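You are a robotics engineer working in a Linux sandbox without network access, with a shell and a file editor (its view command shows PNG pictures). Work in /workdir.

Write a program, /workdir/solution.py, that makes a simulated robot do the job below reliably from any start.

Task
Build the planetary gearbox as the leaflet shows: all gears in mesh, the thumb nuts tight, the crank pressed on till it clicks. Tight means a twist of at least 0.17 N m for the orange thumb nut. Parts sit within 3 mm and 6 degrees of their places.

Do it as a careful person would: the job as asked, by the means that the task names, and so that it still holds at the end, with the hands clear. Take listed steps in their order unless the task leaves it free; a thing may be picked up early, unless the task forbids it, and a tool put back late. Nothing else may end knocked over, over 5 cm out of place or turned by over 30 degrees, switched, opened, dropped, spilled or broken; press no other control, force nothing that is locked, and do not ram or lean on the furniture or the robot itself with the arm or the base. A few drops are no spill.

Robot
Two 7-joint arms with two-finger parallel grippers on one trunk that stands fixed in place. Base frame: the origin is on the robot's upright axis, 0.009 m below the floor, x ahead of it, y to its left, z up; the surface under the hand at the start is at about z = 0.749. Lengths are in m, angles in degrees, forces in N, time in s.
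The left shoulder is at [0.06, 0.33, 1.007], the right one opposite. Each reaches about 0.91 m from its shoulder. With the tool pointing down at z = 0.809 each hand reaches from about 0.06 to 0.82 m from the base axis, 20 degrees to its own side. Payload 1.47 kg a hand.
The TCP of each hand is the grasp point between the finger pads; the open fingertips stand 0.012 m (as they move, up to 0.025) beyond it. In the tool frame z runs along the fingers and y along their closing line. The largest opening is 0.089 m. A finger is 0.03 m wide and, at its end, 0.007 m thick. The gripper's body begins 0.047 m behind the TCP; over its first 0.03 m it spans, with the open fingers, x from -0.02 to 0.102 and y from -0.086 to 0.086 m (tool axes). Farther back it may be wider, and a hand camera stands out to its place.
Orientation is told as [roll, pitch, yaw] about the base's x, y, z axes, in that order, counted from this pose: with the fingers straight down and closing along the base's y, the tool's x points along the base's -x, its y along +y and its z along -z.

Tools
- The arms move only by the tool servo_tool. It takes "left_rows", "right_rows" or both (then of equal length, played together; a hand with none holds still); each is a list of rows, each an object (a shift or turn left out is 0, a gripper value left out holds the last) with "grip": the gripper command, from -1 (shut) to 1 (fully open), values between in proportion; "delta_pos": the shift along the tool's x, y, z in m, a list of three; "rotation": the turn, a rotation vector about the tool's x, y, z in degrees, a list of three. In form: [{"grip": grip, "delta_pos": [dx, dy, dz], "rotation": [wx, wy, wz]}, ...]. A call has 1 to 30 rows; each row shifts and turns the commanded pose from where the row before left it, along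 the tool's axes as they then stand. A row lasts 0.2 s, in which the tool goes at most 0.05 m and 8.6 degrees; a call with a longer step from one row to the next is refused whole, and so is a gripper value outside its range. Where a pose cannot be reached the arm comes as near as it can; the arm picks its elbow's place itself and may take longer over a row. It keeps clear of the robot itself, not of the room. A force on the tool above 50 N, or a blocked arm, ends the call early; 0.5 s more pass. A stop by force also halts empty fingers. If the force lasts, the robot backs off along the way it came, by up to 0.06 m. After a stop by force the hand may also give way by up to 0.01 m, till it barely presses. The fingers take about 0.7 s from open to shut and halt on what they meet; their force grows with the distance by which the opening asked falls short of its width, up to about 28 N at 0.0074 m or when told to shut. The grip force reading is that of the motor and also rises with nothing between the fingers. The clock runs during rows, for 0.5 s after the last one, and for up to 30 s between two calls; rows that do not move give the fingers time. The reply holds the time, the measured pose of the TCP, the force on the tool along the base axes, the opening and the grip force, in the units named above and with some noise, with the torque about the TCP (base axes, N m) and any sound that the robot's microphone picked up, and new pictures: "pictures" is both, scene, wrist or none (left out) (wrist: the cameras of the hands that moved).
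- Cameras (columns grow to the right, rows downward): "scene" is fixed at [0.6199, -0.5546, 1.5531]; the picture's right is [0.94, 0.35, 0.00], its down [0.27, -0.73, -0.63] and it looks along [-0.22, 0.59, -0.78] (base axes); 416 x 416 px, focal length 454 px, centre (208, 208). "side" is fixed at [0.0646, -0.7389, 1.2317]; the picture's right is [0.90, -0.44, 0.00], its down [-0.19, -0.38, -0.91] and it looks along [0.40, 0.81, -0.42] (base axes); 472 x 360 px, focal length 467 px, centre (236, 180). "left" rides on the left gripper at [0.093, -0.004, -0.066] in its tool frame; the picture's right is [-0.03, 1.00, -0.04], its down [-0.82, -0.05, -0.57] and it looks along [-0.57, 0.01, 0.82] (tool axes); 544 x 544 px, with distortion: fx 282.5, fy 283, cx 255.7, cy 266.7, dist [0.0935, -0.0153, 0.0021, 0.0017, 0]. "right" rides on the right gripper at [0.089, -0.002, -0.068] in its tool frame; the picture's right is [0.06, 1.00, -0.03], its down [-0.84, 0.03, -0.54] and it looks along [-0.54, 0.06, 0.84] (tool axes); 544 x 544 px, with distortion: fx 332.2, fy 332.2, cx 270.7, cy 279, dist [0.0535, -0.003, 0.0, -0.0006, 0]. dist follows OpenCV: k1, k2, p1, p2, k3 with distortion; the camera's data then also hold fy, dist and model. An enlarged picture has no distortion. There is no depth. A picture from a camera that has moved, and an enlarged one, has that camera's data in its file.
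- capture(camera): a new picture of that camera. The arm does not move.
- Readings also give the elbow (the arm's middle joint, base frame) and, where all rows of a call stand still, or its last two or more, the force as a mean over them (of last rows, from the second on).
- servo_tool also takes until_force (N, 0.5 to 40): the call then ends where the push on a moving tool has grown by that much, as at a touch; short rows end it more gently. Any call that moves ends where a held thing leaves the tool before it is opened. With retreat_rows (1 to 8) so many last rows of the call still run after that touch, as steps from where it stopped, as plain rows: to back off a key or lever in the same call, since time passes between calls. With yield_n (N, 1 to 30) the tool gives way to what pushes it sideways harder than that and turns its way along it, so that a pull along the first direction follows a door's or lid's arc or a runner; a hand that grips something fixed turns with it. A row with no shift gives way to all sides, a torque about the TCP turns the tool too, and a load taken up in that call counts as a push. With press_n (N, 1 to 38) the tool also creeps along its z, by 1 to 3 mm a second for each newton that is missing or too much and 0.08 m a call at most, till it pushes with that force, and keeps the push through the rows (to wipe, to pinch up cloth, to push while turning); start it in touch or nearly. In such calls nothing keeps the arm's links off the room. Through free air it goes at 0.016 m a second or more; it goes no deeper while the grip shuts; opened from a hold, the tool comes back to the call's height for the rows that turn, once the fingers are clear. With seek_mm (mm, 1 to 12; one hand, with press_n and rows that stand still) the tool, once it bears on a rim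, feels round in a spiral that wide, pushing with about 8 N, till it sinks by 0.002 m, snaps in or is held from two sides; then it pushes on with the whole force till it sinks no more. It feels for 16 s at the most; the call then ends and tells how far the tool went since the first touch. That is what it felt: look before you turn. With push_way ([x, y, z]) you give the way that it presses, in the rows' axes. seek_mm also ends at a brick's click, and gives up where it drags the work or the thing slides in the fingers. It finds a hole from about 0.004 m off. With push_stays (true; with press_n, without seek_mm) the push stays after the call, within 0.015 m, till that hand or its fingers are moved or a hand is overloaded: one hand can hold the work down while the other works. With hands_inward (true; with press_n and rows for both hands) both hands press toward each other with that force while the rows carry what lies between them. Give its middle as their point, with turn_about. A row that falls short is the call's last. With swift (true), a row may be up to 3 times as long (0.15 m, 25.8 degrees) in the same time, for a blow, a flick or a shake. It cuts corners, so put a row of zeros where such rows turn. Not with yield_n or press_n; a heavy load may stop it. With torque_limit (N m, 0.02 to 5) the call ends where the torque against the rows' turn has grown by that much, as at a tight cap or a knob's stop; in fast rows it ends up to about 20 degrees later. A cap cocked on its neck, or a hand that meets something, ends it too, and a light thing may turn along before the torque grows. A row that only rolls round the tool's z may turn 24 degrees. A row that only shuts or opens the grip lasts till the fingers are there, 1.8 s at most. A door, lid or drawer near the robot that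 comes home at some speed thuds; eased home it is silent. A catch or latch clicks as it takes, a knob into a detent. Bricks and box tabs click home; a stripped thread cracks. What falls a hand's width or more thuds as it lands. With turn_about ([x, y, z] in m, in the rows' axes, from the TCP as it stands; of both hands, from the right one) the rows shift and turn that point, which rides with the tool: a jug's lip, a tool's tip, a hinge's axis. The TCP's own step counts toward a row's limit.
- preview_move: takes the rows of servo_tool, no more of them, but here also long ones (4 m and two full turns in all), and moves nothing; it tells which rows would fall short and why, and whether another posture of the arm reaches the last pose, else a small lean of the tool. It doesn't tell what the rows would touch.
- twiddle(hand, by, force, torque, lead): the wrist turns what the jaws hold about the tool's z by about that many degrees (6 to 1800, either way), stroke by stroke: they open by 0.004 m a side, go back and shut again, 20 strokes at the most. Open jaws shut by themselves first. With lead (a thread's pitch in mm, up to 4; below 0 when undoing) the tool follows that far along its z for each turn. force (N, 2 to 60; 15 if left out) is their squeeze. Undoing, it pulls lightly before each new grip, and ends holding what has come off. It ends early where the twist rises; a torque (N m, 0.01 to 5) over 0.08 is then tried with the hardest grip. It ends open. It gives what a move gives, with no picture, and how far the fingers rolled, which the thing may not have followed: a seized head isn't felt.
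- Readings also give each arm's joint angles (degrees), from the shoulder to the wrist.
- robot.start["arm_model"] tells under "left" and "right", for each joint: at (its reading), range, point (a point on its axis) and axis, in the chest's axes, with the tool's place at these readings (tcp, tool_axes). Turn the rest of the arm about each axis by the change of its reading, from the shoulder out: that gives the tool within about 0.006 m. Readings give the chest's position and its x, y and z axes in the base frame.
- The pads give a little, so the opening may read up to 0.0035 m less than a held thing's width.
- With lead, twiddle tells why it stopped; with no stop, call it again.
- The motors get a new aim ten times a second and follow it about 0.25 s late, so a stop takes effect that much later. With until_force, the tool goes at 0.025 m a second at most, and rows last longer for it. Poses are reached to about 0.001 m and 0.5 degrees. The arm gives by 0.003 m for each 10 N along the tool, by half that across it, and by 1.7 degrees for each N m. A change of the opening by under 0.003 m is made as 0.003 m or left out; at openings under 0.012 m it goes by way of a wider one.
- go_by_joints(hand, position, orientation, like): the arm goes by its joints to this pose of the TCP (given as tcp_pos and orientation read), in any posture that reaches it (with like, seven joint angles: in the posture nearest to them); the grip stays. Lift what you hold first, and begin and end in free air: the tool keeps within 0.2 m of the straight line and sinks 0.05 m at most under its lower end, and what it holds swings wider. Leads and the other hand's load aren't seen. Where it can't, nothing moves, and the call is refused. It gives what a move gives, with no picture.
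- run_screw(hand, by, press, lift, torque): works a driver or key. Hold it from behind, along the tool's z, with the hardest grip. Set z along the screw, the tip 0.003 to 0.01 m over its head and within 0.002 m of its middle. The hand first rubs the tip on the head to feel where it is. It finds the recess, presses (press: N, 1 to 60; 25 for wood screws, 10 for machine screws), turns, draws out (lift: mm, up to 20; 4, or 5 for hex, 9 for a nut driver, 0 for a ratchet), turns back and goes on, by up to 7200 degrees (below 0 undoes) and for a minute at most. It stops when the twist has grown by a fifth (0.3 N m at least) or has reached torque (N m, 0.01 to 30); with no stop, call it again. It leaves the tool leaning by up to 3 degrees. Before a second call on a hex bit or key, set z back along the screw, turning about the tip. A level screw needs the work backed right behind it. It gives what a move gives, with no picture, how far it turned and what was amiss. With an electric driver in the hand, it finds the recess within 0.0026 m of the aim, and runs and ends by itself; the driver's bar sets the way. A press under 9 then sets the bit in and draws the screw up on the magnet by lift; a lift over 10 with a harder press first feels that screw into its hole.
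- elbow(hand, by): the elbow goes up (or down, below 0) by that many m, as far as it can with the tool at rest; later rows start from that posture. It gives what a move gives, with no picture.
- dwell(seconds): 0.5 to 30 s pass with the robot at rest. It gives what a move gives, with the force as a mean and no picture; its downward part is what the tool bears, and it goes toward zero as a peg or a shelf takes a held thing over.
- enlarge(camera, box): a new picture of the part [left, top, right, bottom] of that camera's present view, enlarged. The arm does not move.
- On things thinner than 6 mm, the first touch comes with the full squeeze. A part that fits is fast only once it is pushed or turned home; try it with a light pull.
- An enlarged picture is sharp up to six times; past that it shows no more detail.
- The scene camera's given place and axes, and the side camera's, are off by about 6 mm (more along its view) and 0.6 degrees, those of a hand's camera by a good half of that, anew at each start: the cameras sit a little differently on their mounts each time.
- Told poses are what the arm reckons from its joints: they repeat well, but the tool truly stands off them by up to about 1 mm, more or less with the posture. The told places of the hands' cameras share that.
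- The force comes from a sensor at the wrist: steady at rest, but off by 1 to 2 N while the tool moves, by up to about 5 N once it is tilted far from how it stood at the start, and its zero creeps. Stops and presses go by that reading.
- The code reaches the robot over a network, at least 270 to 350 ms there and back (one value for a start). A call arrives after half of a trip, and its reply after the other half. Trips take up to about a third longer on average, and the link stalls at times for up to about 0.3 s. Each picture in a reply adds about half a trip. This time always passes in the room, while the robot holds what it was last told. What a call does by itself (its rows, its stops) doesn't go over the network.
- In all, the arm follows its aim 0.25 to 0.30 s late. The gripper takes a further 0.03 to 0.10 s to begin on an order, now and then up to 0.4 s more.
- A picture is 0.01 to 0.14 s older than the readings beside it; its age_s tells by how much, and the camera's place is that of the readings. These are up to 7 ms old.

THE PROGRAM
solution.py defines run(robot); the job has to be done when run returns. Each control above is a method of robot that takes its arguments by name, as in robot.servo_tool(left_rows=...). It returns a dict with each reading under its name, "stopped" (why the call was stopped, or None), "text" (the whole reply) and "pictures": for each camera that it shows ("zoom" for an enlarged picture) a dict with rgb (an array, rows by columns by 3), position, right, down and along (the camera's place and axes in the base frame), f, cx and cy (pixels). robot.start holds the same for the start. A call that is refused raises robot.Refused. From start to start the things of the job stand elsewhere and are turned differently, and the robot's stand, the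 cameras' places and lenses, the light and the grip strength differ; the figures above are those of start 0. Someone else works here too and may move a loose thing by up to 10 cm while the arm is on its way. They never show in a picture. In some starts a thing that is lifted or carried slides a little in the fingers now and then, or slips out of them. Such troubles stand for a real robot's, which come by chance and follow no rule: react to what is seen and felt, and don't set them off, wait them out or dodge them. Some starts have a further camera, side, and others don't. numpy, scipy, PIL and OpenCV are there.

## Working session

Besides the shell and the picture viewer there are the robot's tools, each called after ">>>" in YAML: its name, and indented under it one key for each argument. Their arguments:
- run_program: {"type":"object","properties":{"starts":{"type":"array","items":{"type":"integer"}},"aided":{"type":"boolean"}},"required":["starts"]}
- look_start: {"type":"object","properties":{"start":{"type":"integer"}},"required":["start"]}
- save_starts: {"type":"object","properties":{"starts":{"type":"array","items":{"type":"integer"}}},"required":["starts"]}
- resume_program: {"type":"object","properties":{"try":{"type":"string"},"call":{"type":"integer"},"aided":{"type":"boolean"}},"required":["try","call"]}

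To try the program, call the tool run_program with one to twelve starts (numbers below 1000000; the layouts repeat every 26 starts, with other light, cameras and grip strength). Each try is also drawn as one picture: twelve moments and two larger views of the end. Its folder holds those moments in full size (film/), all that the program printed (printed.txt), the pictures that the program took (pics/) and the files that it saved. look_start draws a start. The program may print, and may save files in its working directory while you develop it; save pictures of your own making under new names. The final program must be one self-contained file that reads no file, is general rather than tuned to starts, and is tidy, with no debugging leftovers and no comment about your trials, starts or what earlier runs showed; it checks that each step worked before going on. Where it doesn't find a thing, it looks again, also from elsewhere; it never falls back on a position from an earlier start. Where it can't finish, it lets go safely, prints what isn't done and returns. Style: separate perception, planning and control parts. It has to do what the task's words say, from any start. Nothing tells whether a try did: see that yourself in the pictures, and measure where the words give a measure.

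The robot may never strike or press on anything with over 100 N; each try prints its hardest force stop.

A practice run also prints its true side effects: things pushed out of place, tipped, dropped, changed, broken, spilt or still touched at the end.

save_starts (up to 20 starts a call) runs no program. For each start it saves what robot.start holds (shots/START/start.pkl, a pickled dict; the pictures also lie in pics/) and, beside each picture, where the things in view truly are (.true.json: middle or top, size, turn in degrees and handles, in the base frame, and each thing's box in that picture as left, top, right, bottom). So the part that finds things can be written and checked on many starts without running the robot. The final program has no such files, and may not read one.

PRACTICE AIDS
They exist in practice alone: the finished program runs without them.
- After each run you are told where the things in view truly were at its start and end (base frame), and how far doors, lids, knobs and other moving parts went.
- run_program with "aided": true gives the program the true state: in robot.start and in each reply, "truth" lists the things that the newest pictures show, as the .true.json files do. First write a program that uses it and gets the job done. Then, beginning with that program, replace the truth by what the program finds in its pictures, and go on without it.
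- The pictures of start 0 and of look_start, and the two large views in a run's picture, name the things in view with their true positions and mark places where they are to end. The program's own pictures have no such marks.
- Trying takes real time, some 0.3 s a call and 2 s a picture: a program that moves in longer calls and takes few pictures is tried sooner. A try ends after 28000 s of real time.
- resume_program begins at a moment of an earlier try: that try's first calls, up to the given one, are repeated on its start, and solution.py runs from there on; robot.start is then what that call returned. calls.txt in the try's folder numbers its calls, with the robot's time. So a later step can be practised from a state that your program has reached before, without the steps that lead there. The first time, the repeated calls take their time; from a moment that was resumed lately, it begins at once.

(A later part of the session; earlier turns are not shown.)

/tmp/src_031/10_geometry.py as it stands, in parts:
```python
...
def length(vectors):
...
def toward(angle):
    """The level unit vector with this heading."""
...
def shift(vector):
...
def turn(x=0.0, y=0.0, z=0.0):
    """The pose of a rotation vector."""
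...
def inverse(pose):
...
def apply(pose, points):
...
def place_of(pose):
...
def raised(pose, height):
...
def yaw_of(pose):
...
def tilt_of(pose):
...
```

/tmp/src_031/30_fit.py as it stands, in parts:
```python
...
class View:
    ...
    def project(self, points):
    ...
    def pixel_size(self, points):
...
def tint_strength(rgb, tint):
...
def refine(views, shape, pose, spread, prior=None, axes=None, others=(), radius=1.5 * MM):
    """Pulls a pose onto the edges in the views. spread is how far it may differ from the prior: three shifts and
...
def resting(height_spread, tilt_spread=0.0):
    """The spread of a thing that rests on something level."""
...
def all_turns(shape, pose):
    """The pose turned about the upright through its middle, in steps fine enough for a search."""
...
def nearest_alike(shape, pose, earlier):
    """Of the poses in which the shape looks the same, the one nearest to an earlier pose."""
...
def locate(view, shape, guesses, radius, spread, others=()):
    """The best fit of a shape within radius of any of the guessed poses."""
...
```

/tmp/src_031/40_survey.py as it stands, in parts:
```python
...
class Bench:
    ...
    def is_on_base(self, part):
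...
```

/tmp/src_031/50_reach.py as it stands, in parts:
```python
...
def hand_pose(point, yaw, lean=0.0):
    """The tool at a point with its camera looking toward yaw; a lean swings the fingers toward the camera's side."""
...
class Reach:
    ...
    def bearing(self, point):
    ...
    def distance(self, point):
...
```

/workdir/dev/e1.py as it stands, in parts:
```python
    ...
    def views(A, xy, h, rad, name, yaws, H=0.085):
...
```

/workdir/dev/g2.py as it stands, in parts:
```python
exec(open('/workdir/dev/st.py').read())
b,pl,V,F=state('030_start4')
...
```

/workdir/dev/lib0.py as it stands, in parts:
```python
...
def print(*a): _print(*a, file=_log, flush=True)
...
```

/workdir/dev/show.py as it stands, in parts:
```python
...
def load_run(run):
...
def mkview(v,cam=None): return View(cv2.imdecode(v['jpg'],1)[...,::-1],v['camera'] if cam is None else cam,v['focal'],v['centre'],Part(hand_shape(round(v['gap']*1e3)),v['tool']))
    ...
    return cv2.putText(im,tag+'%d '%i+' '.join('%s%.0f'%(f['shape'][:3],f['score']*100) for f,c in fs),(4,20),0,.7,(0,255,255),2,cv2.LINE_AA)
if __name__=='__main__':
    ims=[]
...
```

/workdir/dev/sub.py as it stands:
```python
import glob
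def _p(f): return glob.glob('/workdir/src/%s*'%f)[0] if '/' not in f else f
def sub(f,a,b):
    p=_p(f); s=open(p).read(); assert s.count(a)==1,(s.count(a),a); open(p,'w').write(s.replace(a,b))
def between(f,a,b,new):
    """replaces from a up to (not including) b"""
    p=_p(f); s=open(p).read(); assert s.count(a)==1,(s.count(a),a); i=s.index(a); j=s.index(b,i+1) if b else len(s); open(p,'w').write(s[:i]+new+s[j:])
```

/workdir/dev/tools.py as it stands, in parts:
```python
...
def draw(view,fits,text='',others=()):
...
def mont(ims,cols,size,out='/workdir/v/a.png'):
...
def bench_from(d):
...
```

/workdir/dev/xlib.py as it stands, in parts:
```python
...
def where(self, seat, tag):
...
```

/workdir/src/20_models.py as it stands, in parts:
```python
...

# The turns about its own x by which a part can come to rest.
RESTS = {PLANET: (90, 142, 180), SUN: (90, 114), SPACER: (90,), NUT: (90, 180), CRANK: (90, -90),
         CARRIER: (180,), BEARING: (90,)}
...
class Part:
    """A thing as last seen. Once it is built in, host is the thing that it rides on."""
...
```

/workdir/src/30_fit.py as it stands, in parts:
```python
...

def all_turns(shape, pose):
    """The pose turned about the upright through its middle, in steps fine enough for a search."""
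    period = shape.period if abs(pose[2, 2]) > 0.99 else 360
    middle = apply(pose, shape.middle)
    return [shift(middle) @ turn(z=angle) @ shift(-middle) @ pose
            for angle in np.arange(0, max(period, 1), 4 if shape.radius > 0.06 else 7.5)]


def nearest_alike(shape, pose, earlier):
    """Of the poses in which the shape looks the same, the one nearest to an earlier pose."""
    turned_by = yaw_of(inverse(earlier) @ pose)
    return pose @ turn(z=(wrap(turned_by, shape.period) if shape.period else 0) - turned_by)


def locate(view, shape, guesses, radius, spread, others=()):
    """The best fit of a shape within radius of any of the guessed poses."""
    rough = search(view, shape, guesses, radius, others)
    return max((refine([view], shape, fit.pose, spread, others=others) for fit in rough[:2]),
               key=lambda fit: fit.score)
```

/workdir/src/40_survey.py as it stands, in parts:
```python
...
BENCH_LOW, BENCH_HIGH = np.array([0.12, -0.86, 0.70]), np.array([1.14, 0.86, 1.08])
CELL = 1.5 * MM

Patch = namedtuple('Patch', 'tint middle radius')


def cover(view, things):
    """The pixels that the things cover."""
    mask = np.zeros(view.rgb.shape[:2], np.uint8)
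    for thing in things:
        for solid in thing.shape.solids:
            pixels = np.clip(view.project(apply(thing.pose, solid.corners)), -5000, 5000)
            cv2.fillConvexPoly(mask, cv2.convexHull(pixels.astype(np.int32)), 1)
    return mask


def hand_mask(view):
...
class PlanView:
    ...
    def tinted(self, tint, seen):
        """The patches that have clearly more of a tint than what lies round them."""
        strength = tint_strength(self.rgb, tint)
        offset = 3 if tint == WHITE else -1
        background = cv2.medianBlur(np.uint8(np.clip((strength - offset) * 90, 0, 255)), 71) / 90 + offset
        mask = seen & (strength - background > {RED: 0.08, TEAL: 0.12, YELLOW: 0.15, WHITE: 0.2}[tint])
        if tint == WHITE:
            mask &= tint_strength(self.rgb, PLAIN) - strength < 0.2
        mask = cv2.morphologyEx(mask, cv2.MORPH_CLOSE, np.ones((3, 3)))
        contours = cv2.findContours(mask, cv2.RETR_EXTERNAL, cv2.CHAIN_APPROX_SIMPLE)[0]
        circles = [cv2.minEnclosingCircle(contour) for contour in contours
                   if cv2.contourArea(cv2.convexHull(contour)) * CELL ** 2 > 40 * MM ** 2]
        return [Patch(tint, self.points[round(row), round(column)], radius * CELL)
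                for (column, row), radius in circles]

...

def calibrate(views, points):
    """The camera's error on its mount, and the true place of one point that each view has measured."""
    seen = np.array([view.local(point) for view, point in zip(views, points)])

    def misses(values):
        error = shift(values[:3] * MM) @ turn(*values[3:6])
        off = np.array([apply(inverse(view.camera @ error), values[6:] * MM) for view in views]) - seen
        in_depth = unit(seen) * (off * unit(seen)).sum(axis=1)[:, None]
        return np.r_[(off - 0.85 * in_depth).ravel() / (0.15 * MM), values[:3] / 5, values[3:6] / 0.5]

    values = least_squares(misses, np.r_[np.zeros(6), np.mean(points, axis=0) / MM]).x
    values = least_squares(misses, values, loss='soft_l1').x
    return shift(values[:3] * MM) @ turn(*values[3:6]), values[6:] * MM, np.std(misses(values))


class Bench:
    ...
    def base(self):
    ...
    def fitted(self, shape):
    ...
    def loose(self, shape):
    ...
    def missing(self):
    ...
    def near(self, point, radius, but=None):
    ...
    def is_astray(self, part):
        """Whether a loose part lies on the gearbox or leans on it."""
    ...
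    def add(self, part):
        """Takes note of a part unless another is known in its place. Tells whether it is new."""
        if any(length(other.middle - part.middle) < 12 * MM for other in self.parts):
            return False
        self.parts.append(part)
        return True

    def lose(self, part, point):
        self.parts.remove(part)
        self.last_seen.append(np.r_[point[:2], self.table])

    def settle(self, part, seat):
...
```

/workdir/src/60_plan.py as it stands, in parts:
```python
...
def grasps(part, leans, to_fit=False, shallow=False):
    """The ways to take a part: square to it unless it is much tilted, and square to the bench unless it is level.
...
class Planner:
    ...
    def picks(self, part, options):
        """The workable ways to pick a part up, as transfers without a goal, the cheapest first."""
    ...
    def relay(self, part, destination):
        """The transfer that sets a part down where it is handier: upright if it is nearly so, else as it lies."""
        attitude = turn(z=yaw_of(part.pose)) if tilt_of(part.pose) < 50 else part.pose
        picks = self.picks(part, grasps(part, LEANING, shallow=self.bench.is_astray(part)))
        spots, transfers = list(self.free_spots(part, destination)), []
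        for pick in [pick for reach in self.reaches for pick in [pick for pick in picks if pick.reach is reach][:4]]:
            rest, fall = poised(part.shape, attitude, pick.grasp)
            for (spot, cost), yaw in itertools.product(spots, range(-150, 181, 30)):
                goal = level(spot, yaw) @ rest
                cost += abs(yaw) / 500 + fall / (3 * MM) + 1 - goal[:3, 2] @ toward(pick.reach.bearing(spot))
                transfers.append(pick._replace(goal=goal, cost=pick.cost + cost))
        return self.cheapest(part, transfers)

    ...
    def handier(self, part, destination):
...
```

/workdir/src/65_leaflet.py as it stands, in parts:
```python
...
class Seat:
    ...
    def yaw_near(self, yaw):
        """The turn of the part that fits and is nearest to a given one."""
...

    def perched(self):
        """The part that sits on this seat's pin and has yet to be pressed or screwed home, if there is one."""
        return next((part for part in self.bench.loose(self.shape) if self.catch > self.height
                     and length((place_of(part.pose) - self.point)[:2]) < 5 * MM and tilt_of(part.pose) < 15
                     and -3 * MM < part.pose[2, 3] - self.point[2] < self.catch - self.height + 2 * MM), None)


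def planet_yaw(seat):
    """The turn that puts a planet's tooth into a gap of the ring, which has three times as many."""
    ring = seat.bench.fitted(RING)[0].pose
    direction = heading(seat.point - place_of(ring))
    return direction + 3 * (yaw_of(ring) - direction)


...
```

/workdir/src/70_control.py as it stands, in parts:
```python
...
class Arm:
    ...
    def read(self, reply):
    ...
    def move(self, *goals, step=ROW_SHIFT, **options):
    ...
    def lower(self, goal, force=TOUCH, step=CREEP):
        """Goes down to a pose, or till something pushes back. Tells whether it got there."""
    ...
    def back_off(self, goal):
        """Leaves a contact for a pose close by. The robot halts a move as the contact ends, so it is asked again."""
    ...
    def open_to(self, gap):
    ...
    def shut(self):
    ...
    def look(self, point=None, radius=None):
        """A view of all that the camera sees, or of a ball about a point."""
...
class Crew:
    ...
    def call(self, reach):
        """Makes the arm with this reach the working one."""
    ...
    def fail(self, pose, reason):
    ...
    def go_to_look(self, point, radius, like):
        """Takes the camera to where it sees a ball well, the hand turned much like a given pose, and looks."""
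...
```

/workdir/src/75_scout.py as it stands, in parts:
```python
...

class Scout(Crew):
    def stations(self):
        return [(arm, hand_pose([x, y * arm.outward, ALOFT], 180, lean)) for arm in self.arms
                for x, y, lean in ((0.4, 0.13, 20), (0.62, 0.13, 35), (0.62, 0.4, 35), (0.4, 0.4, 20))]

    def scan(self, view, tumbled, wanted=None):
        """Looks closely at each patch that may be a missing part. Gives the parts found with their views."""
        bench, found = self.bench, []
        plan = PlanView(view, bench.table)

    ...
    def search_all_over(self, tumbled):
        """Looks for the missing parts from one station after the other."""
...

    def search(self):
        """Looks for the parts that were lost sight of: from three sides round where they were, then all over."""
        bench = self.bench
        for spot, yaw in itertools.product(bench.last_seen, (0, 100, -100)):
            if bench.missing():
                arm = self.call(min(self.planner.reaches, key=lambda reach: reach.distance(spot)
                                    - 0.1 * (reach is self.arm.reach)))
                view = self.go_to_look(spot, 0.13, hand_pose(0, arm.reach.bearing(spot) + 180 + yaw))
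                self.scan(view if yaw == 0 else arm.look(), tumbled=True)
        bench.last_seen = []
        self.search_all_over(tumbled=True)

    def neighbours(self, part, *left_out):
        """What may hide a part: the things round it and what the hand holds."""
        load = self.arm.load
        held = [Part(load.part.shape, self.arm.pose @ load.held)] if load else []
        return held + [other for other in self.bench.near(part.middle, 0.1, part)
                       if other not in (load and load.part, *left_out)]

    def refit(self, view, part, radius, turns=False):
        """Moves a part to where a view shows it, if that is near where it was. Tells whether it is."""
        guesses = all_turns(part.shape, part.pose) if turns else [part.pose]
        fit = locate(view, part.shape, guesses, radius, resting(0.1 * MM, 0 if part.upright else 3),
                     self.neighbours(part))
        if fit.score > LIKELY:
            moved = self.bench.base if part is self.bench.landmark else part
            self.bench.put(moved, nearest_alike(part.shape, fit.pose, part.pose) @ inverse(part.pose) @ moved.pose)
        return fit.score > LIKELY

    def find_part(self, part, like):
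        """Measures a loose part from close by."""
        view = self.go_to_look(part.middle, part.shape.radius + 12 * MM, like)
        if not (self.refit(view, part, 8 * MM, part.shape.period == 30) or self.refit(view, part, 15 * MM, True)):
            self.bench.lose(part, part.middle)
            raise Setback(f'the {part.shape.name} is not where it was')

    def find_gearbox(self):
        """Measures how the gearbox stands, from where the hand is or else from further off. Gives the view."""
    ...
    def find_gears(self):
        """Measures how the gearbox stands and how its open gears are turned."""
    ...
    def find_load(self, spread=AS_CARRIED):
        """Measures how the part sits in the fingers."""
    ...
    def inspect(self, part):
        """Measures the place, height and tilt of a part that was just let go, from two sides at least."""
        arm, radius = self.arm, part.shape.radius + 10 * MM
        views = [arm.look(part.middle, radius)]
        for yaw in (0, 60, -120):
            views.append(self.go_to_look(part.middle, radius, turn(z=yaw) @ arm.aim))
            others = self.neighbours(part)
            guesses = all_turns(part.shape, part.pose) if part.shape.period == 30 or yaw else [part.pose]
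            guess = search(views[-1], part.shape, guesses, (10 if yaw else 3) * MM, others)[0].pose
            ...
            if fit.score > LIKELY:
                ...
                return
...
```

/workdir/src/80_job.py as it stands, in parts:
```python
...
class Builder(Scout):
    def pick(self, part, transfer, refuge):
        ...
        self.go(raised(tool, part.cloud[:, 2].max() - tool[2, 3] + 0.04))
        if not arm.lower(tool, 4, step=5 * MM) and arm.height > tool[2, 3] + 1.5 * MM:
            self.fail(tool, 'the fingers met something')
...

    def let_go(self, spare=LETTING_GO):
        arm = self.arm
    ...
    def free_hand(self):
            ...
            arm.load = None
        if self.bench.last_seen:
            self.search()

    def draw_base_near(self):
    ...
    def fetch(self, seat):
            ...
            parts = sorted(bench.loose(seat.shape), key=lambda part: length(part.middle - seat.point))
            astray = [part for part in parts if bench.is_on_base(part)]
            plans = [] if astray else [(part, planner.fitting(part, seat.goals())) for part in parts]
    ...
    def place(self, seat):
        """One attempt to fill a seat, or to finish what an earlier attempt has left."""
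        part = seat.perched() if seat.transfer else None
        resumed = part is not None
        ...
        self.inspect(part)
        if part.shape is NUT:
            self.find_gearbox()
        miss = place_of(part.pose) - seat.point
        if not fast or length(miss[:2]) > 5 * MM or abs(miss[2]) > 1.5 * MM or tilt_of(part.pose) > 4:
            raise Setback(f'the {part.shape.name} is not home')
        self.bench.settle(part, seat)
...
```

View /workdir/v/a.png

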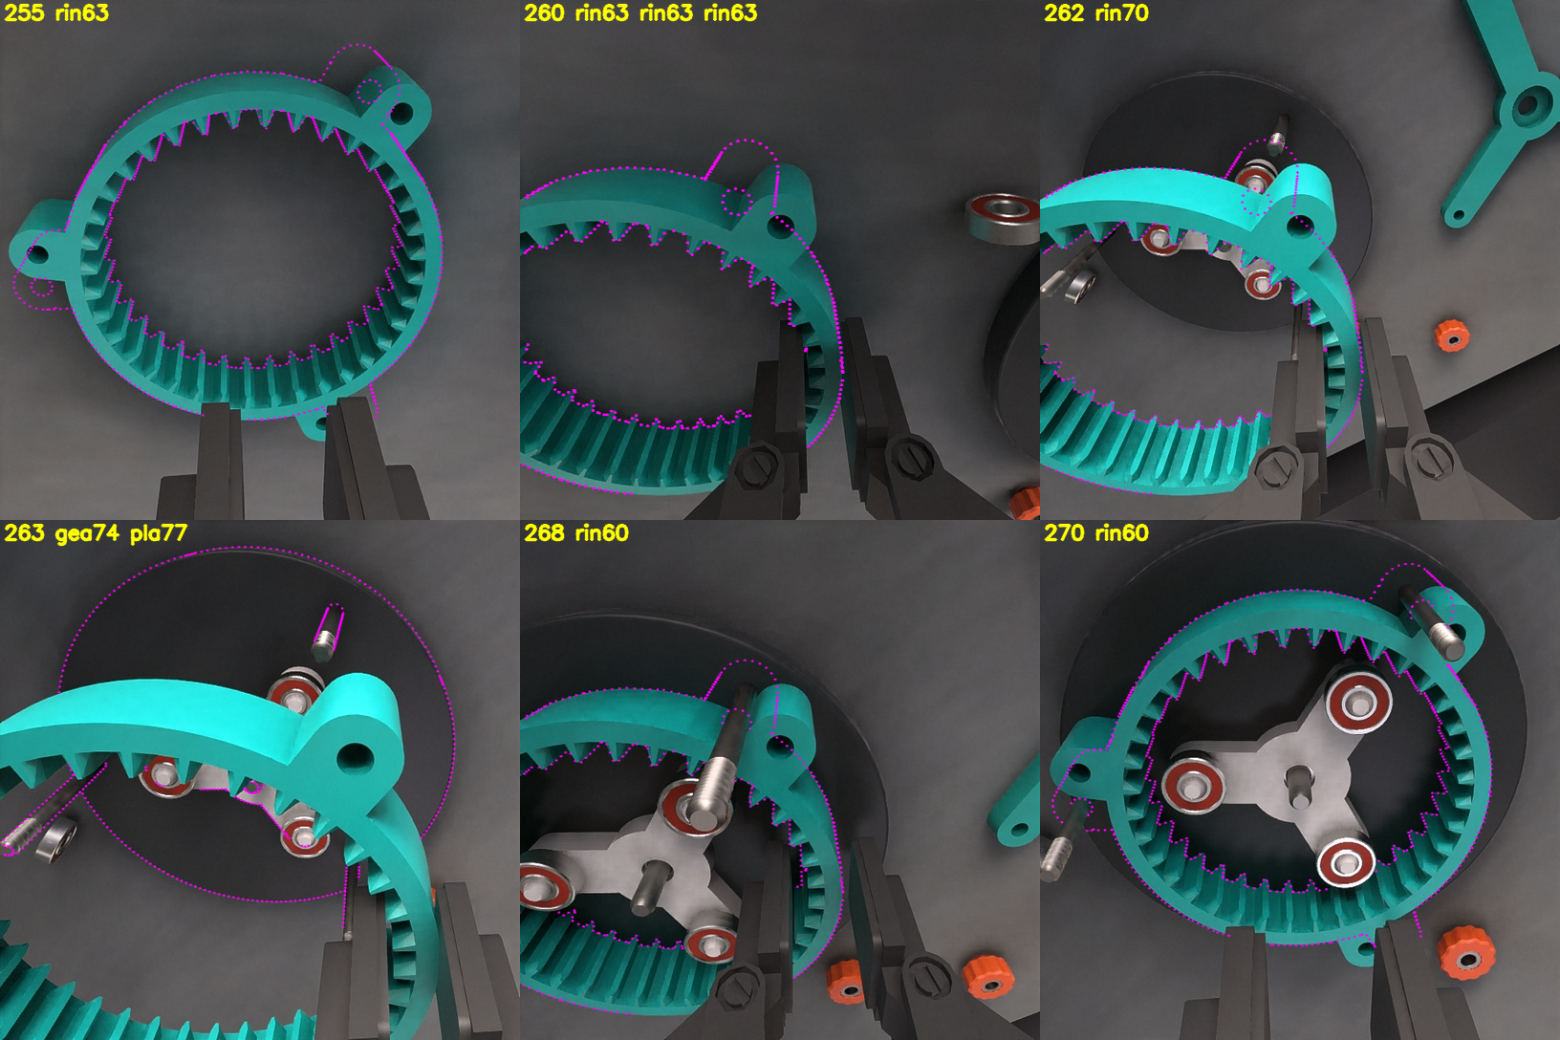

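```bash
cd /workdir && cat > /tmp/e3.py <<'E'
exec(open('/workdir/dev/sub.py').read())
between('30',"def all_turns(","def nearest_alike",'''def all_turns(shape, pose):
    """The pose turned about the upright through its middle, in steps that divide the pitch of any teeth."""
    period = shape.period if abs(pose[2, 2]) > 0.99 else 360
    middle = apply(pose, shape.middle)
    return [shift(middle) @ turn(z=angle) @ shift(-middle) @ pose
            for angle in np.arange(0, max(period, 1), 10 / 3 if shape.radius > 0.06 else 7.5)]


def all_attitudes(shape, middle):
    """Poses of a shape round a point, turned every way that it could fall; a wide part doesn't turn over."""
    wide, two_faced = shape.radius > 0.04, shape in (BEARING, SPACER)
    step, poses = 9 if wide else 18, []
    for tilt in range(0, (36 if wide else 90 if two_faced else 180) + 1, step):
        sides = np.linspace(0, 360, max(1, round(360 / step * np.sin(np.radians(tilt)))), endpoint=False)
        spins = range(0, max(shape.period, 1), 20 if shape is CRANK else 5 if wide else 10)
        poses += [shift(middle) @ turn(*tilt * toward(side)) @ turn(z=spin) @ shift(-shape.middle)
                  for side, spin in itertools.product(sides, spins)]
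    return poses


''')
sub('40','''def cover(view, things):
    """The pixels that the things cover."""''','''def cover(view, things):
    """The pixels that the things cover."""''')
sub('40','''CELL = 1.5 * MM
''','''CELL = 1.5 * MM
CONTRAST = {RED: 0.08, TEAL: 0.12, YELLOW: 0.15, WHITE: 0.2}
''')
sub('40',"{RED: 0.08, TEAL: 0.12, YELLOW: 0.15, WHITE: 0.2}[tint])","CONTRAST[tint])")
sub('40','''def calibrate(views, points):''','''def likely_places(views, shape, known, base):
    """Points over the base at which all views show a shape's tint where no known part accounts for it."""
    grid = np.mgrid[-0.11:0.11:2 * MM, -0.11:0.11:2 * MM, 2 * MM:0.11:2 * MM].reshape(3, -1).T
    grid, votes = place_of(base.pose) + grid[length(grid[:, :2]) < 0.11], 0.0
    for view in views:
        strength = tint_strength(view.rgb, shape.tint)
        fresh = strength > np.median(strength[cover(view, [base]) > 0]) + 2 * CONTRAST[shape.tint]
        fresh &= cv2.dilate(cover(view, [part for part in known if part.shape.tint == shape.tint]),
                            np.ones((7, 7))) + hand_mask(view) == 0
        density = cv2.GaussianBlur(np.float32(fresh), (0, 0), 0.5 * shape.radius / view.pixel_size(base.middle))
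        columns, rows = np.clip(view.project(grid).round().astype(int), 0, view.size - 1).T
        votes = votes + np.sqrt(density[rows, columns])
    for _ in range(3):
        best = grid[votes.argmax()]
        yield best
        votes[length(grid - best) < min(1.5 * shape.radius, 0.025)] = 0


def fit_freely(views, shape, guesses, others):
    """The best fit to all views of a shape that may lie any way, starting from the guesses that suit each view."""
    spread, fits = np.array([0.02, 0.02, 0.02, 30, 30, 30]), []
    for view in views:
        for rough in search(view, shape, guesses, 0.3 * shape.radius + 3 * MM, others)[:4]:
            fits.append(refine(views, shape, rough.pose, spread, others=others, radius=4 * MM))
    fits.sort(key=lambda fit: -fit.score)
    return max((refine(views, shape, fit.pose, spread, others=others) for fit in fits[:3]), key=lambda fit: fit.score)


def calibrate(views, points):''')
E
python3 /tmp/e3.py; cat > dev/g3.py <<'E'
exec(open('/workdir/dev/st.py').read())
def test(run,ids,shape,call=None):
    V,F,S=load_run(run); b=bench_from(S[max(c for c in S if c<ids[0])]); views=[mkview(V[i]) for i in ids]
    lm=b.landmark; known=[p for p in b.parts if p.host or p is b.base]
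    f=locate(views[0],lm.shape,all_turns(lm.shape,lm.pose),15*MM,resting(.1*MM),[p for p in known if p is not lm]); b.put(b.base,nearest_alike(lm.shape,f.pose,lm.pose)@inverse(lm.pose)@b.base.pose)
    for p in b.fitted(CARRIER):
        f=locate(views[0],p.shape,all_turns(p.shape,p.pose),2.5*MM,resting(.1*MM),[q for q in known if q is not p]); b.put(p,nearest_alike(p.shape,f.pose,p.pose))
    ims=[]
    for pt in likely_places(views,shape,known,b.base):
        t=time.time(); g=all_attitudes(shape,pt); f=fit_freely(views,shape,g,known)
        print(run,len(g),(pt-place_of(b.base.pose))*1e3,(apply(f.pose,shape.middle)-place_of(b.base.pose))*1e3,'t%.0f s%.2f'%(tilt_of(f.pose),f.score),'%.0fs'%(time.time()-t))
        ims.append((f.score,[draw(v,[(shape,f.pose)],'%.2f'%f.score,known) for v in views]))
    return max(ims,key=lambda x:x[0])[1]
if __name__=='__main__':
    mont(test('030_start3',[281,283,286],PLANET)+test('027_start3',[183,185,188],BEARING),3,400)
E
python3 dev/g3.py; dev/L 030_8 178 200 "SEARCH|SETB|fit"
```

```text
030_start3 384 [-30. -10.  36.] [-30.05 -12.25  37.41] t43 s0.80 8s
030_start3 384 [-30.  -8.  10.] [-42.33  -8.19   5.64] t18 s0.43 5s
030_start3 384 [-24.  -6.  60.] [-18.53 -13.77  58.12] t37 s0.18 8s
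027_start3 74 [-108.   10.   20.] [-112.06    5.2    18.91] t57 s0.25 1s
027_start3 74 [32. 18. 36.] [31.49 17.88 33.42] t6 s0.91 1s
027_start3 74 [-108.    0.   34.] [-98.21   2.52  33.63] t4 s0.18 1s
180 SETBACK the bearing does not go in
180 SEARCH
186 fit bearing (463.1 -241.4 -1.6 y8.1 t0.0) d [-2.4 -22.4 -1.6] dy-0.0 s0.14
186 fit bearing (461.0 -253.6 2.2 y-115.6 t83.5) d [-4.5 -38.1 -8.8] dy0.0 s0.48
189 SEARCH_ALL_OVER
192 fit bearing (461.0 -436.8 -0.7 y-0.5 t0.0) d [-0. -1.8 -0.7] dy0.0 s0.97
192 fit bearing (461.0 -441.6 4.6 y179.9 t89.4) d [0. -10.1 -6.4] dy-0.0 s0.35
195 fit bearing (351.4 136.4 -0.0 y-2.7 t0.0) d [-0.6 -0.2 -0.] dy-0.0 s1.00
200 fit bearing (352.0 136.8 0.2 y-1.0 t0.0) d [0.1 0.7 0.2] dy0.0 s0.96
```

View /workdir/v/a.png

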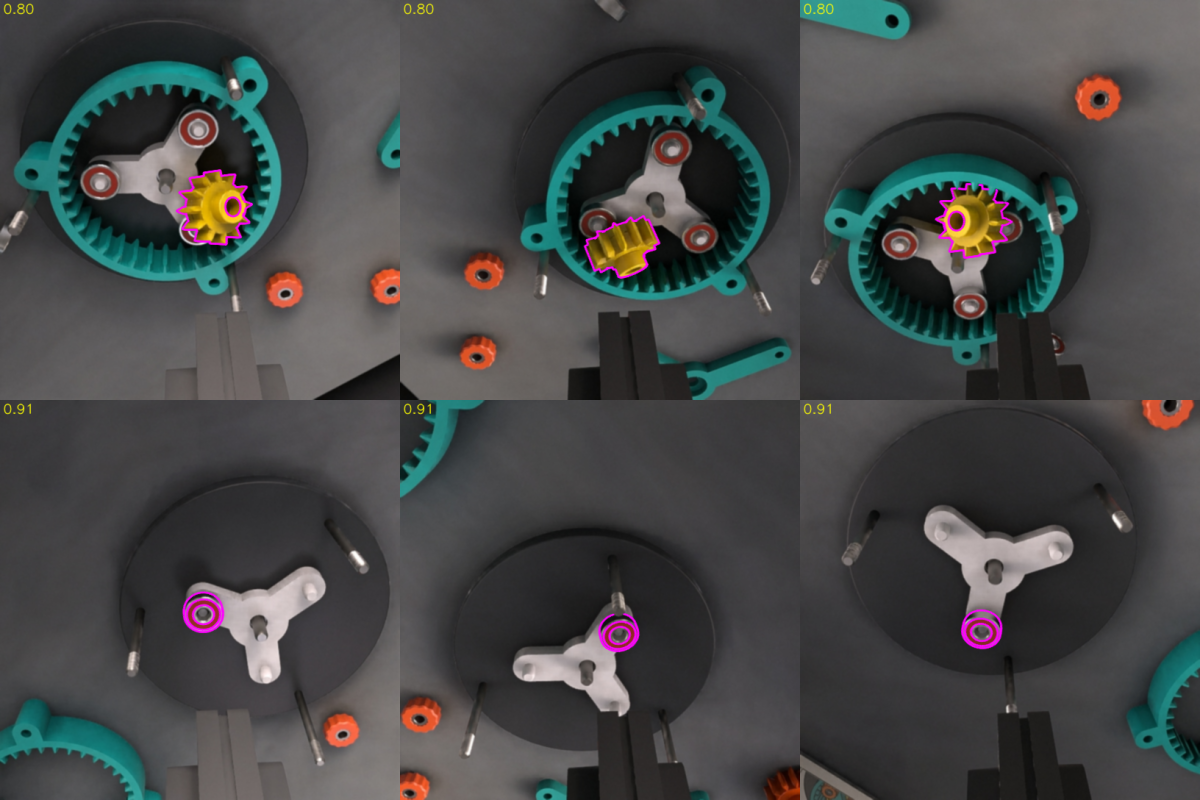

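```bash
cd /workdir && cat > /tmp/e4.py <<'E'
exec(open('/workdir/dev/sub.py').read())
between('40',"        strength = tint_strength(view.rgb, shape.tint)\n        fresh","        density =",'''        strength, explained = tint_strength(view.rgb, shape.tint), 0
        for part in sorted(known, key=lambda part: part.bottom):
            explained = np.where(cover(view, [part]), part.shape.tint == shape.tint, explained)
        fresh = strength > np.median(strength[cover(view, [base]) > 0]) + 2 * CONTRAST[shape.tint]
        fresh &= (cv2.dilate(np.uint8(explained), np.ones((7, 7))) == 0) & ~hand_mask(view)
''')
sub('40',"< 12 * MM for other in self.parts):\n            return False","< 0.8 * min(part.shape.height, 15 * MM)\n               for other in self.parts if other.shape.tint == part.shape.tint):\n            return False")
between('75',"    def search(self):","    def neighbours(",'''    def look_round(self, spot, radius, sides):
        """Views of a ball from one side after the other, by the nearer arm, as long as a part is missing."""
        reach = min(self.planner.reaches, key=lambda reach: reach.distance(spot) - 0.1 * (reach is self.arm.reach))
        for yaw, lean in sides:
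            if self.bench.missing():
                self.call(reach)
                yield self.go_to_look(spot, radius, hand_pose(0, reach.bearing(spot) + 180 + yaw, lean))

    def search_gearbox(self):
        """Looks for the missing parts on and in the gearbox."""
        bench = self.bench
        views = list(self.look_round(bench.base.middle, 0.115, next(self.sides)))
        self.find_gears()
        for shape in bench.missing():
            known = bench.near(bench.base.middle, 0.2)
            for point in likely_places(views, shape, known, bench.base):
                fit = fit_freely(views, shape, all_attitudes(shape, point), known)
                if fit.score > SURE and bench.add(Part(shape, right_way_up(shape, fit.pose))):
                    break

    def search(self):
        """Looks for the missing parts: round where they were last seen or else round the gearbox, then all over."""
        bench = self.bench
        spots, bench.last_seen = bench.last_seen or [place_of(bench.base.pose)], []
        if bench.missing() and length(spots - place_of(bench.base.pose)).min() < BASE.footprint + 0.03:
            self.search_gearbox()
        for spot in spots:
            for _ in self.look_round(spot, 0.15, next(self.sides)[::-1]):
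                self.scan(self.arm.look(), tumbled=True)
        self.search_all_over(tumbled=True)

''')
sub('75','''class Scout(Crew):
''','''# Sets of turns and leans of the hand for looking round a spot; each search takes the next set.
SIDES = (((-110, 0), (0, 20), (0, 0), (110, 0)), ((-120, 0), (0, 0), (120, 0)),
         ((-140, 0), (-50, 0), (50, 0), (140, 20)))


class Scout(Crew):
    def __init__(self, robot):
        super().__init__(robot)
        self.sides = itertools.cycle(SIDES)

''')
sub('75',"6])\n\n\n# Sets of turns","6])\n\n# Sets of turns")
sub('30','''def nearest_alike(''','''def right_way_up(shape, pose):
    """The pose, turned over if it points down and the shape is the same at both ends."""
    turned_over = pose @ shift(2 * shape.middle) @ turn(x=180)
    return turned_over if shape in TWO_FACED and pose[2, 2] < 0 else pose


def nearest_alike(''')
sub('30','''    wide, two_faced = shape.radius > 0.04, shape in (BEARING, SPACER)
''','''    wide = shape.radius > 0.04
''')
sub('30',"90 if two_faced else","90 if shape in TWO_FACED else")
sub('20',"\n# The turns about its own x","TWO_FACED = (BEARING, SPACER)\n\n# The turns about its own x")
sub('75',"if not (self.refit(view, part, 8 * MM, part.shape.period == 30) or self.refit(view, part, 15 * MM, True)):","if not (self.refit(view, part, 8 * MM, tilt_of(part.pose) < 5) or self.refit(view, part, 15 * MM, True)):")
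sub('75',"guesses = all_turns(part.shape, part.pose) if part.shape.period == 30 or yaw else [part.pose]","guesses = all_turns(part.shape, part.pose)")
between('65',"    def perched(self):","def planet_yaw",'''    def holds(self, part):
        """Whether a part is home."""
        miss, yaw = place_of(part.pose) - self.point, yaw_of(part.pose)
        return (length(miss[:2]) < 4 * MM and abs(miss[2]) < 1.5 * MM and tilt_of(part.pose) < 4
                and (self.shape not in (RING, BRIDGE) or abs(self.yaw_near(yaw) - yaw) < 4))

    def has_caught(self, part):
        """Whether a part sits on the pin and has yet to be pressed or screwed home."""
        miss = place_of(part.pose) - self.point
        return (self.catch > self.height and length(miss[:2]) < 5 * MM and tilt_of(part.pose) < 15
                and -3 * MM < miss[2] < self.catch - self.height + 2 * MM)

    def occupant(self):
        return next((part for part in self.bench.loose(self.shape) if self.holds(part) or self.has_caught(part)), None)


''')
sub('80',"part = seat.perched() if seat.transfer else None","part = seat.occupant() if seat.transfer else None")
sub('80','''        if part.shape is NUT:
            self.find_gearbox()
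        miss = place_of(part.pose) - seat.point
        if not fast or length(miss[:2]) > 5 * MM or abs(miss[2]) > 1.5 * MM or tilt_of(part.pose) > 4:
''','''        if part.shape is NUT or not seat.holds(part):
            self.find_gears()
        if not (fast and seat.holds(part)):
''')
sub('80',"bench.is_on_base(part)","bench.is_astray(part)")
between('80',"        if not arm.lower(tool, 4, step=5 * MM) and arm.height","    def let_go(",'''        if arm.lower(tool, 4, step=5 * MM) or arm.height < tool[2, 3] + 1.5 * MM:
            arm.shut()
        if abs(arm.gap - transfer.grasp.width) > 2.5 * MM:
            arm.open_to(transfer.opening)
            arm.back_off(raised(arm.aim, 0.015))
            self.bench.lose(part, part.middle)
            self.fail(tool, f'the {part.shape.name} is not between the fingers as planned')
        held = shift(place_of(inverse(arm.pose) @ tool) * [1, 0, 1]) @ inverse(transfer.grasp.tool)
        arm.load = Load(part, held, arm.gap, refuge)
        if self.bench.is_astray(part):
            self.lift_out(part)
        else:
            self.find_load(AS_GRASPED)

    def lift_out(self, part):
        """Draws a part gently up out of the gearbox, and lets go of it if it is caught there."""
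        arm = self.arm
        clear = raised(arm.aim, max(self.bench.table + 0.095 - part.bottom, 0.01))
        for _ in range(4):
            if arm.move(clear, step=4 * MM, until_force=3):
                return
            if length(arm.force) > 6:
                break
            clear = shift(1 * MM * arm.force * [1, 1, 0]) @ clear
        self.let_go()
        self.bench.lose(part, part.middle)
        self.fail(clear, f'the {part.shape.name} is caught in the gearbox')

''')
sub('80','''        if self.bench.last_seen:
            self.search()
''','''        for _ in range(2 * bool(self.bench.last_seen)):
            self.search()
''')
E
python3 /tmp/e4.py; cat > dev/g4.py <<'E'
exec(open('/workdir/dev/st.py').read())
V,F,S=load_run('030_start3'); b=bench_from(S[271]); views=[mkview(V[i]) for i in (281,283,286)]; pl=Planner(b,RS)
known=b.near(b.base.middle,.2); pt=next(likely_places(views,PLANET,known,b.base)); f=fit_freely(views,PLANET,all_attitudes(PLANET,pt),known); p=Part(PLANET,f.pose); print(b.add(p),f.score,b.is_astray(p))
t=time.time(); g=list(grasps(p,LEANING,shallow=True)); print(len(g),time.time()-t); pk=pl.picks(p,g); print(len(pk),time.time()-t,[round(x.cost,1) for x in pk[:10]])
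tr=pl.handier(p,b.base.middle); print(time.time()-t)
print(tr.cost,tr.grasp.width,tr.goal.round(2),(p.pose@tr.grasp.tool).round(2),tr.grasp.tool.round(3))
E
python3 dev/g4.py
```

```text
True 0.7996530789245446 True
1335 0.2582371234893799
12 15.831531286239624 [np.float64(3.8), np.float64(3.8), np.float64(4.3), np.float64(4.3), np.float64(5.0), np.float64(5.0), np.float64(5.5), np.float64(5.5), np.float64(5.6), np.float64(5.6)]
32.3286771774292
5.295820738149037 0.018000000000000002 [[ 0.79 -0.62  0.    0.3 ]
 [ 0.62  0.79  0.   -0.18]
 [ 0.    0.    1.    0.75]
 [ 0.    0.    0.    1.  ]] [[-0.05 -1.    0.01  0.44]
 [-1.    0.05 -0.04 -0.06]
 [ 0.04 -0.01 -1.    0.81]
 [ 0.    0.    0.    1.  ]] [[-0.18 -0.97 -0.18  0.  ]
 [-0.68  0.26 -0.68  0.01]
 [ 0.71  0.   -0.71  0.05]
 [ 0.    0.    0.    1.  ]]
```

```bash
cd /workdir && cat > /tmp/e5.py <<'E'
exec(open('/workdir/dev/sub.py').read())
sub('40','''        self.parts.remove(part)
        self.last_seen.append(np.r_[point[:2], self.table])
''','''        """Takes note that a part has to be looked for. The base can't go far and is measured anew anyway."""
        if part is not self.base:
            self.parts.remove(part)
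            self.last_seen.append(np.r_[point[:2], self.table])
''')
sub('75','''        if not (self.refit(view, part, 8 * MM, tilt_of''','''        if part is self.bench.base:
            self.find_gearbox()
        elif not (self.refit(view, part, 8 * MM, tilt_of''')
E
python3 /tmp/e5.py; python3 dev/mk.py from=030_start1:280 stop=8
```

```text
(no output)
```

>>> resume_program:
  try: "030_start1"
  call: 280

```text
start 1: the program ran to its end; ended at 521 s after 25 calls; force stops 0; side effects: none; picture: runs/032_start1/film.png
truly, at the start (base frame, m): gearbox base middle [0.605, -0.124, 0.779], turned -91.0 degrees; red bearing middle [0.432, -0.039, 0.745], turned -72.0 degrees; red bearing middle [0.468, -0.128, 0.745], turned -9.0 degrees; red bearing middle [0.793, -0.15, 0.745], turned 159.0 degrees; red bearing middle [0.497, -0.268, 0.745], turned -10.0 degrees; red bearing middle [0.433, -0.093, 0.745], turned 83.0 degrees; planet carrier middle [0.717, 0.058, 0.751], turned -149.0 degrees; ring gear middle [0.456, 0.123, 0.753], turned 154.0 degrees; planet gear middle [0.72, 0.186, 0.754], turned -49.0 degrees; planet gear middle [0.797, -0.233, 0.754], turned 70.0 degrees; planet gear middle [0.585, 0.059, 0.754], turned -94.0 degrees; sun gear middle [0.653, -0.441, 0.769], turned 177.0 degrees; three-armed bridge middle [0.615, -0.295, 0.746], turned -95.0 degrees; white spacer middle [0.621, 0.147, 0.75], turned 10.0 degrees; white spacer middle [0.462, -0.485, 0.75], turned 162.0 degrees; white spacer middle [0.478, -0.356, 0.75], turned 179.0 degrees
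truly, at the end (base frame, m): gearbox base middle [0.605, -0.124, 0.779], turned -91.0 degrees; red bearing middle [0.641, -0.124, 0.769], turned -69.0 degrees; red bearing middle [0.587, -0.155, 0.769], turned -37.0 degrees; red bearing middle [0.793, -0.15, 0.745], turned 159.0 degrees; red bearing middle [0.605, -0.124, 0.759], turned -14.0 degrees; red bearing middle [0.587, -0.093, 0.769], turned 86.0 degrees; planet carrier middle [0.6, -0.116, 0.766], turned 120.0 degrees; ring gear middle [0.6, -0.131, 0.767], turned 150.0 degrees; planet gear middle [0.588, -0.093, 0.779], turned -59.0 degrees; planet gear middle [0.797, -0.233, 0.754], turned 70.0 degrees; planet gear middle [0.641, -0.124, 0.779], turned -90.0 degrees; sun gear middle [0.653, -0.441, 0.769], turned 177.0 degrees; three-armed bridge middle [0.615, -0.295, 0.746], turned -95.0 degrees; white spacer middle [0.621, 0.147, 0.75], turned 10.0 degrees; white spacer middle [0.462, -0.485, 0.75], turned 162.0 degrees; white spacer middle [0.478, -0.356, 0.75], turned 179.0 degrees
```

```bash
cd /workdir && grep -E " J |SETB|SEATED" runs/032_start1/log.txt | sed -E 's/ +/ /g; s/F \[.*gap[0-9.]+//' | cut -c1-200; python3 dev/mk.py from=030_start5:591
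```

```text
281/471 dwell r 0 {'seconds': 0.5} [ 594.6 -133.2 134.1] [ -0.1 -0.1 -165.3]  J -106 -51 107 97 51 72 -25
282/476 servo r 19 [ 299.1 -499.6 378.7] [ -0.1 -0.1 -150. ]  J -71 -39 22 122 14 94 -82
283/480 servo l 14 [695.7 219.7 108.7] [ 0.2 0. 116.1]  J 153 -60 -117 74 -52 76 -29
284/484 servo l 17 [529.9 328.5 378.3] [ -0.2 0. 179.8]  J 92 -12 -82 92 -12 89 9
285/487 go_by l 0 {'position': [0.5299, 0.3285, 1.1199], 'orientation': [-0.2000000000000003, 0.0, 179.79999999999995], 'like': [0, 0, 0, 90, 0, 90, 0]} [530.4 328.5 378.6] [ -0.1 0.1 179.8]  J 9 -1 -
286/491 servo l 9 [695.3 220.8 109.1] [ -0.1 0. 116.2]  J 9 41 1 78 -1 61 -54
288/494 servo l 1 [695.5 220.9 107.2] [ 0. -0.1 116.2]  J 9 41 1 78 -1 61 -54
289/496 servo l 3 [719.8 186.5 64.1] [ -0.1 -0.1 116.2]  J 11 51 2 68 -2 61 -51
290/498 servo l 5 {'until_force': 4} [719.6 186.5 41.7] [ 0. -0.1 116.2]  J 11 53 2 68 -2 59 -51
291/499 servo l 1 [719.7 186.5 41.9] [ 0. -0.1 116.2]  J 11 53 2 68 -2 59 -51
293/503 servo l 9 [585.7 -91.3 135.8] [ -0.1 0.2 104.9]  J 34 47 8 64 -6 70 -34
297/508 servo l 12 {'until_force': 5} [587.4 -92.4 83.1] [ -0.3 0.9 105.4]  J 34 49 8 68 -6 62 -33
298/511 servo l 8 {'until_force': 2.2} [587.8 -92.5 73.8] [ -0.3 0.9 105.4]  J 34 50 8 68 -6 61 -33
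299/512 servo l 2 {'until_force': 2.2} [587.2 -91.2 73.4] [ -0.3 0.9 105.5]  J 34 50 8 69 -6 61 -33
300/515 servo l 8 {'until_force': 2.2} [587. -91.5 66.6] [ -0.3 0.9 105.4]  stopped in row 8 (left hand): TOUCH J 34 50 8 69 -6 60 -33
301/516 servo l 1 [587. -91.5 66.6] [ -0.3 0.9 105.4]  J 34 50 8 69 -6 60 -33
303/519 servo l 3 [569.6 -52.2 134.4] [ -0.3 0.1 105.4]  J 31 38 8 80 -6 63 -34
304/519 SEATED planet gear [ 0.3 0.2 -0.1] t0.6
305/521 dwell r 0 {'seconds': 0.5} [ 300.1 -499.5 378.4] [ -0.2 0. -150. ]  J -71 -38 22 122 14 94 -82
```

>>> resume_program:
  try: "030_start5"
  call: 591

```text
start 5: the program ran to its end; ended at 1353 s after 126 calls; force stops 0; side effects: none; picture: runs/033_start5/film.png
truly, at the start (base frame, m): gearbox base middle [0.57, 0.204, 0.772], turned -73.0 degrees; red bearing middle [0.348, 0.375, 0.738], turned -53.0 degrees; red bearing middle [0.406, 0.213, 0.738], turned -128.0 degrees; red bearing middle [0.37, 0.142, 0.738], turned -61.0 degrees; red bearing middle [0.411, 0.02, 0.738], turned -156.0 degrees; red bearing middle [0.377, 0.089, 0.738], turned 134.0 degrees; planet carrier middle [0.627, 0.383, 0.744], turned -97.0 degrees; ring gear middle [0.46, 0.442, 0.747], turned -66.0 degrees; planet gear middle [0.436, -0.199, 0.747], turned -152.0 degrees; planet gear middle [0.74, 0.545, 0.747], turned 46.0 degrees; planet gear middle [0.544, 0.565, 0.747], turned -154.0 degrees; sun gear middle [0.744, -0.096, 0.763], turned 170.0 degrees; three-armed bridge middle [0.579, 0.017, 0.739], turned -76.0 degrees; white spacer middle [0.343, 0.447, 0.744], turned -2.0 degrees; white spacer middle [0.372, 0.278, 0.744], turned 88.0 degrees; white spacer middle [0.431, 0.142, 0.744], turned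 61.0 degrees
truly, at the end (base frame, m): gearbox base middle [0.565, 0.2, 0.772], turned -78.0 degrees; red bearing middle [0.601, 0.205, 0.762], turned -59.0 degrees; red bearing middle [0.565, 0.2, 0.752], turned -142.0 degrees; red bearing middle [0.564, 0.201, 0.798], turned -63.0 degrees; red bearing middle [0.543, 0.228, 0.762], turned 160.0 degrees; red bearing middle [0.552, 0.166, 0.762], turned -166.0 degrees; planet carrier middle [0.562, 0.192, 0.759], turned -111.0 degrees; ring gear middle [0.573, 0.202, 0.761], turned -78.0 degrees; planet gear middle [0.552, 0.166, 0.772], turned -163.0 degrees; planet gear middle [0.601, 0.206, 0.772], turned 107.0 degrees; planet gear middle [0.543, 0.228, 0.772], turned -163.0 degrees; sun gear middle [0.565, 0.201, 0.786], turned 165.0 degrees; three-armed bridge middle [0.582, 0.205, 0.795], turned -78.0 degrees; white spacer middle [0.517, 0.254, 0.782], turned -4.0 degrees; white spacer middle [0.634, 0.215, 0.782], turned 81.0 degrees; white spacer middle [0.543, 0.134, 0.782], turned 55.0 degrees
The gearbox is built.
```

```bash
cd /workdir && W=140 dev/L 033_5 605 720 "torque|[A-Z]{4}|heard" | grep -v "FIND_\|TOUCH"; dev/T 033; W=170 dev/L 033_5 706 720
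```

```text
609 SUNK 5.1
610 SCREW_ON thumb nut(543.6 133.9 70.4 y13.7 t0.3) seat:thumb nut[544.5 134.1 65.3] (543.6 133.9 99.5 y88.7 t0.0)
613 r 14 {'torque_limit': 0.15000000000000002} [543.4 131.6 98.8] [0.1 0.3 88.4] F [-0.3 -4.1 2.3] T0.05 g24.0
615 r 14 {'torque_limit': 0.15000000000000002} [543.3 133.1 97.8] [-0.1 0.3 88.6] F [-0.1 -3.2 1.5] g24.0
617 r 14 {'torque_limit': 0.15000000000000002} [543.5 133.3 97.1] [0. 0. 88.5] F [-1.3 -1.9 1.7] g24.0
619 r 14 {'torque_limit': 0.15000000000000002} [543.5 133.4 96.6] [0.1 0.1 88.4] F [-2.2 -3.4 2.8] g24.0
621 r 14 {'torque_limit': 0.15000000000000002} [543.4 133.6 95.8] [0.1 0.1 88.5] F [-0.3 -1.5 2.7] g24.0
623 r 14 {'torque_limit': 0.1} [543.5 133.6 95.] [-0.1 -0.1 88.3] F [0.2 -0.3 0.8] g24.0
625 r 14 {'torque_limit': 0.1} [543.5 133.4 93.8] [-0.2 -0.1 88.4] F [-0.1 -2.1 0.7] g24.0
627 r 14 {'torque_limit': 0.1} [543.5 133.2 93.5] [0. 0.1 90.8] F [0.1 -1.1 1.5] g24.0 @14: the torque grew by the amount asked
628 TIGHTEN
639 INSPECT thumb nut(543.5 133.5 64.4 y-101.2 t0.3)
643 SEATED thumb nut [0.7 -0.7 -0.] t0.7
644 CHECKPOINT 644 seat 18 wall 2272
644 PLACE seat:crank[564.2 200.8 70.1]
644 FETCH seat:crank[564.2 200.8 70.1]
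644 SHIFT_PART crank(628.8 100.0 10.3 y2.4 t89.7) T(L c2.6 open70 goal(574.1 -60.4 3.9 y50.9 t22.7))
644 PICK crank(628.8 100.0 10.3 y2.4 t89.7) T(L c2.6 open70 goal(574.1 -60.4 3.9 y50.9 t22.7)) (574.1 -60.4 3.9 y50.9 t22.7)
644 PARK right
659 SETBACK an arm stopped on its way up
659 PLACE seat:crank[564.2 200.8 70.1]
659 FETCH seat:crank[564.2 200.8 70.1]
659 SHIFT_PART crank(629.0 99.8 10.6 y2.5 t89.4) T(L c2.7 open70 goal(573.9 -60.2 4.0 y50.8 t23.6))
659 PICK crank(629.0 99.8 10.6 y2.5 t89.4) T(L c2.7 open70 goal(573.9 -60.2 4.0 y50.8 t23.6)) (573.9 -60.2 4.0 y50.8 t23.6)
679 SET_DOWN
682 SETBACK an arm stopped on its way up
682 SET_DOWN
691 PLACE seat:crank[564.2 200.8 70.1]
691 FETCH seat:crank[564.2 200.8 70.1]
691 PICK crank(574.5 -60.2 0.0 y51.1 t0.0) T(L c0.6 open34 goal(564.2 200.8 70.1 y59.6 t0.0)) (574.5 -60.2 0.0 y51.1 t0.0)
698 INSERT seat:crank[564.2 200.8 70.1] 59.6262
704 SUNK 0.5
705 PRESS_HOME crank(564.4 200.5 70.6 y59.5 t0.2) seat:crank[563.7 200.8 70.1] (564.4 200.5 98.8 y59.5 t0.0)
712 l 1 [565.1 200.6 107.] [0.6 -0.1 -120.4] F [-0.3 -0.6 23.4] g0.0 heard: snap
713 INSPECT crank(564.4 200.5 70.1 y59.5 t0.2)
716 SEATED crank [0.8 -0.8 -0.4] t0.4
716 WITHDRAW
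716 PARK left
start5 628 strokes 8 stops 1 10 16 9 19 20 21 21 27 25 29 1
706 l 2 [564.4 200.2 113.1] [0.1 -0.2 -120.4] F [0.2 -0.1 -0.2] g27.2
707 l 2 [564.6 200.4 113.3] [0.1 -0.2 -120.4] F [0. -0.3 -0.4] g0.0
708 l 5 uf2.2 [565.2 200.9 108.8] [0.1 -0.2 -120.4] F [0.2 -0.2 0.4] g0.0 @5: TOUCH
709 l 1 [564.8 200.6 108.6] [0.1 0.3 -120.4] F [0.9 -0.1 5.6] g0.0
710 l 1 [565. 200.8 108.3] [0.3 0.1 -120.4] F [0.3 -0.6 12.4] g0.0
711 l 1 [565. 200.3 108.] [0.4 0.2 -120.3] F [-0.2 0.3 17.5] g0.0
712 l 1 [565.1 200.6 107.] [0.6 -0.1 -120.4] F [-0.3 -0.6 23.4] g0.0 heard: snap
713 l 4 [564.7 200.5 118.5] [-0.1 -0.1 -120.4] F [0.3 -0.2 -0.5] g0.0
713 INSPECT crank(564.4 200.5 70.1 y59.5 t0.2)
715 l 3 [553.6 179.8 176.9] [0. -0.1 -120.4] F [0.5 -0.4 -0.2] g0.0
716 fit [714, 716] crank (564.5 200.0 69.7 y59.5 t0.4) d [-0.4 -0.2 -0.4] dy-0.0 s0.86
716 SEATED crank [0.8 -0.8 -0.4] t0.4
716 WITHDRAW
716 PARK left
717 l 23 [299.3 499.1 385.2] [-0.2 0.2 150.2] F [-0.1 -0.5 -0.6] g0.0
717 END wall 2472
```

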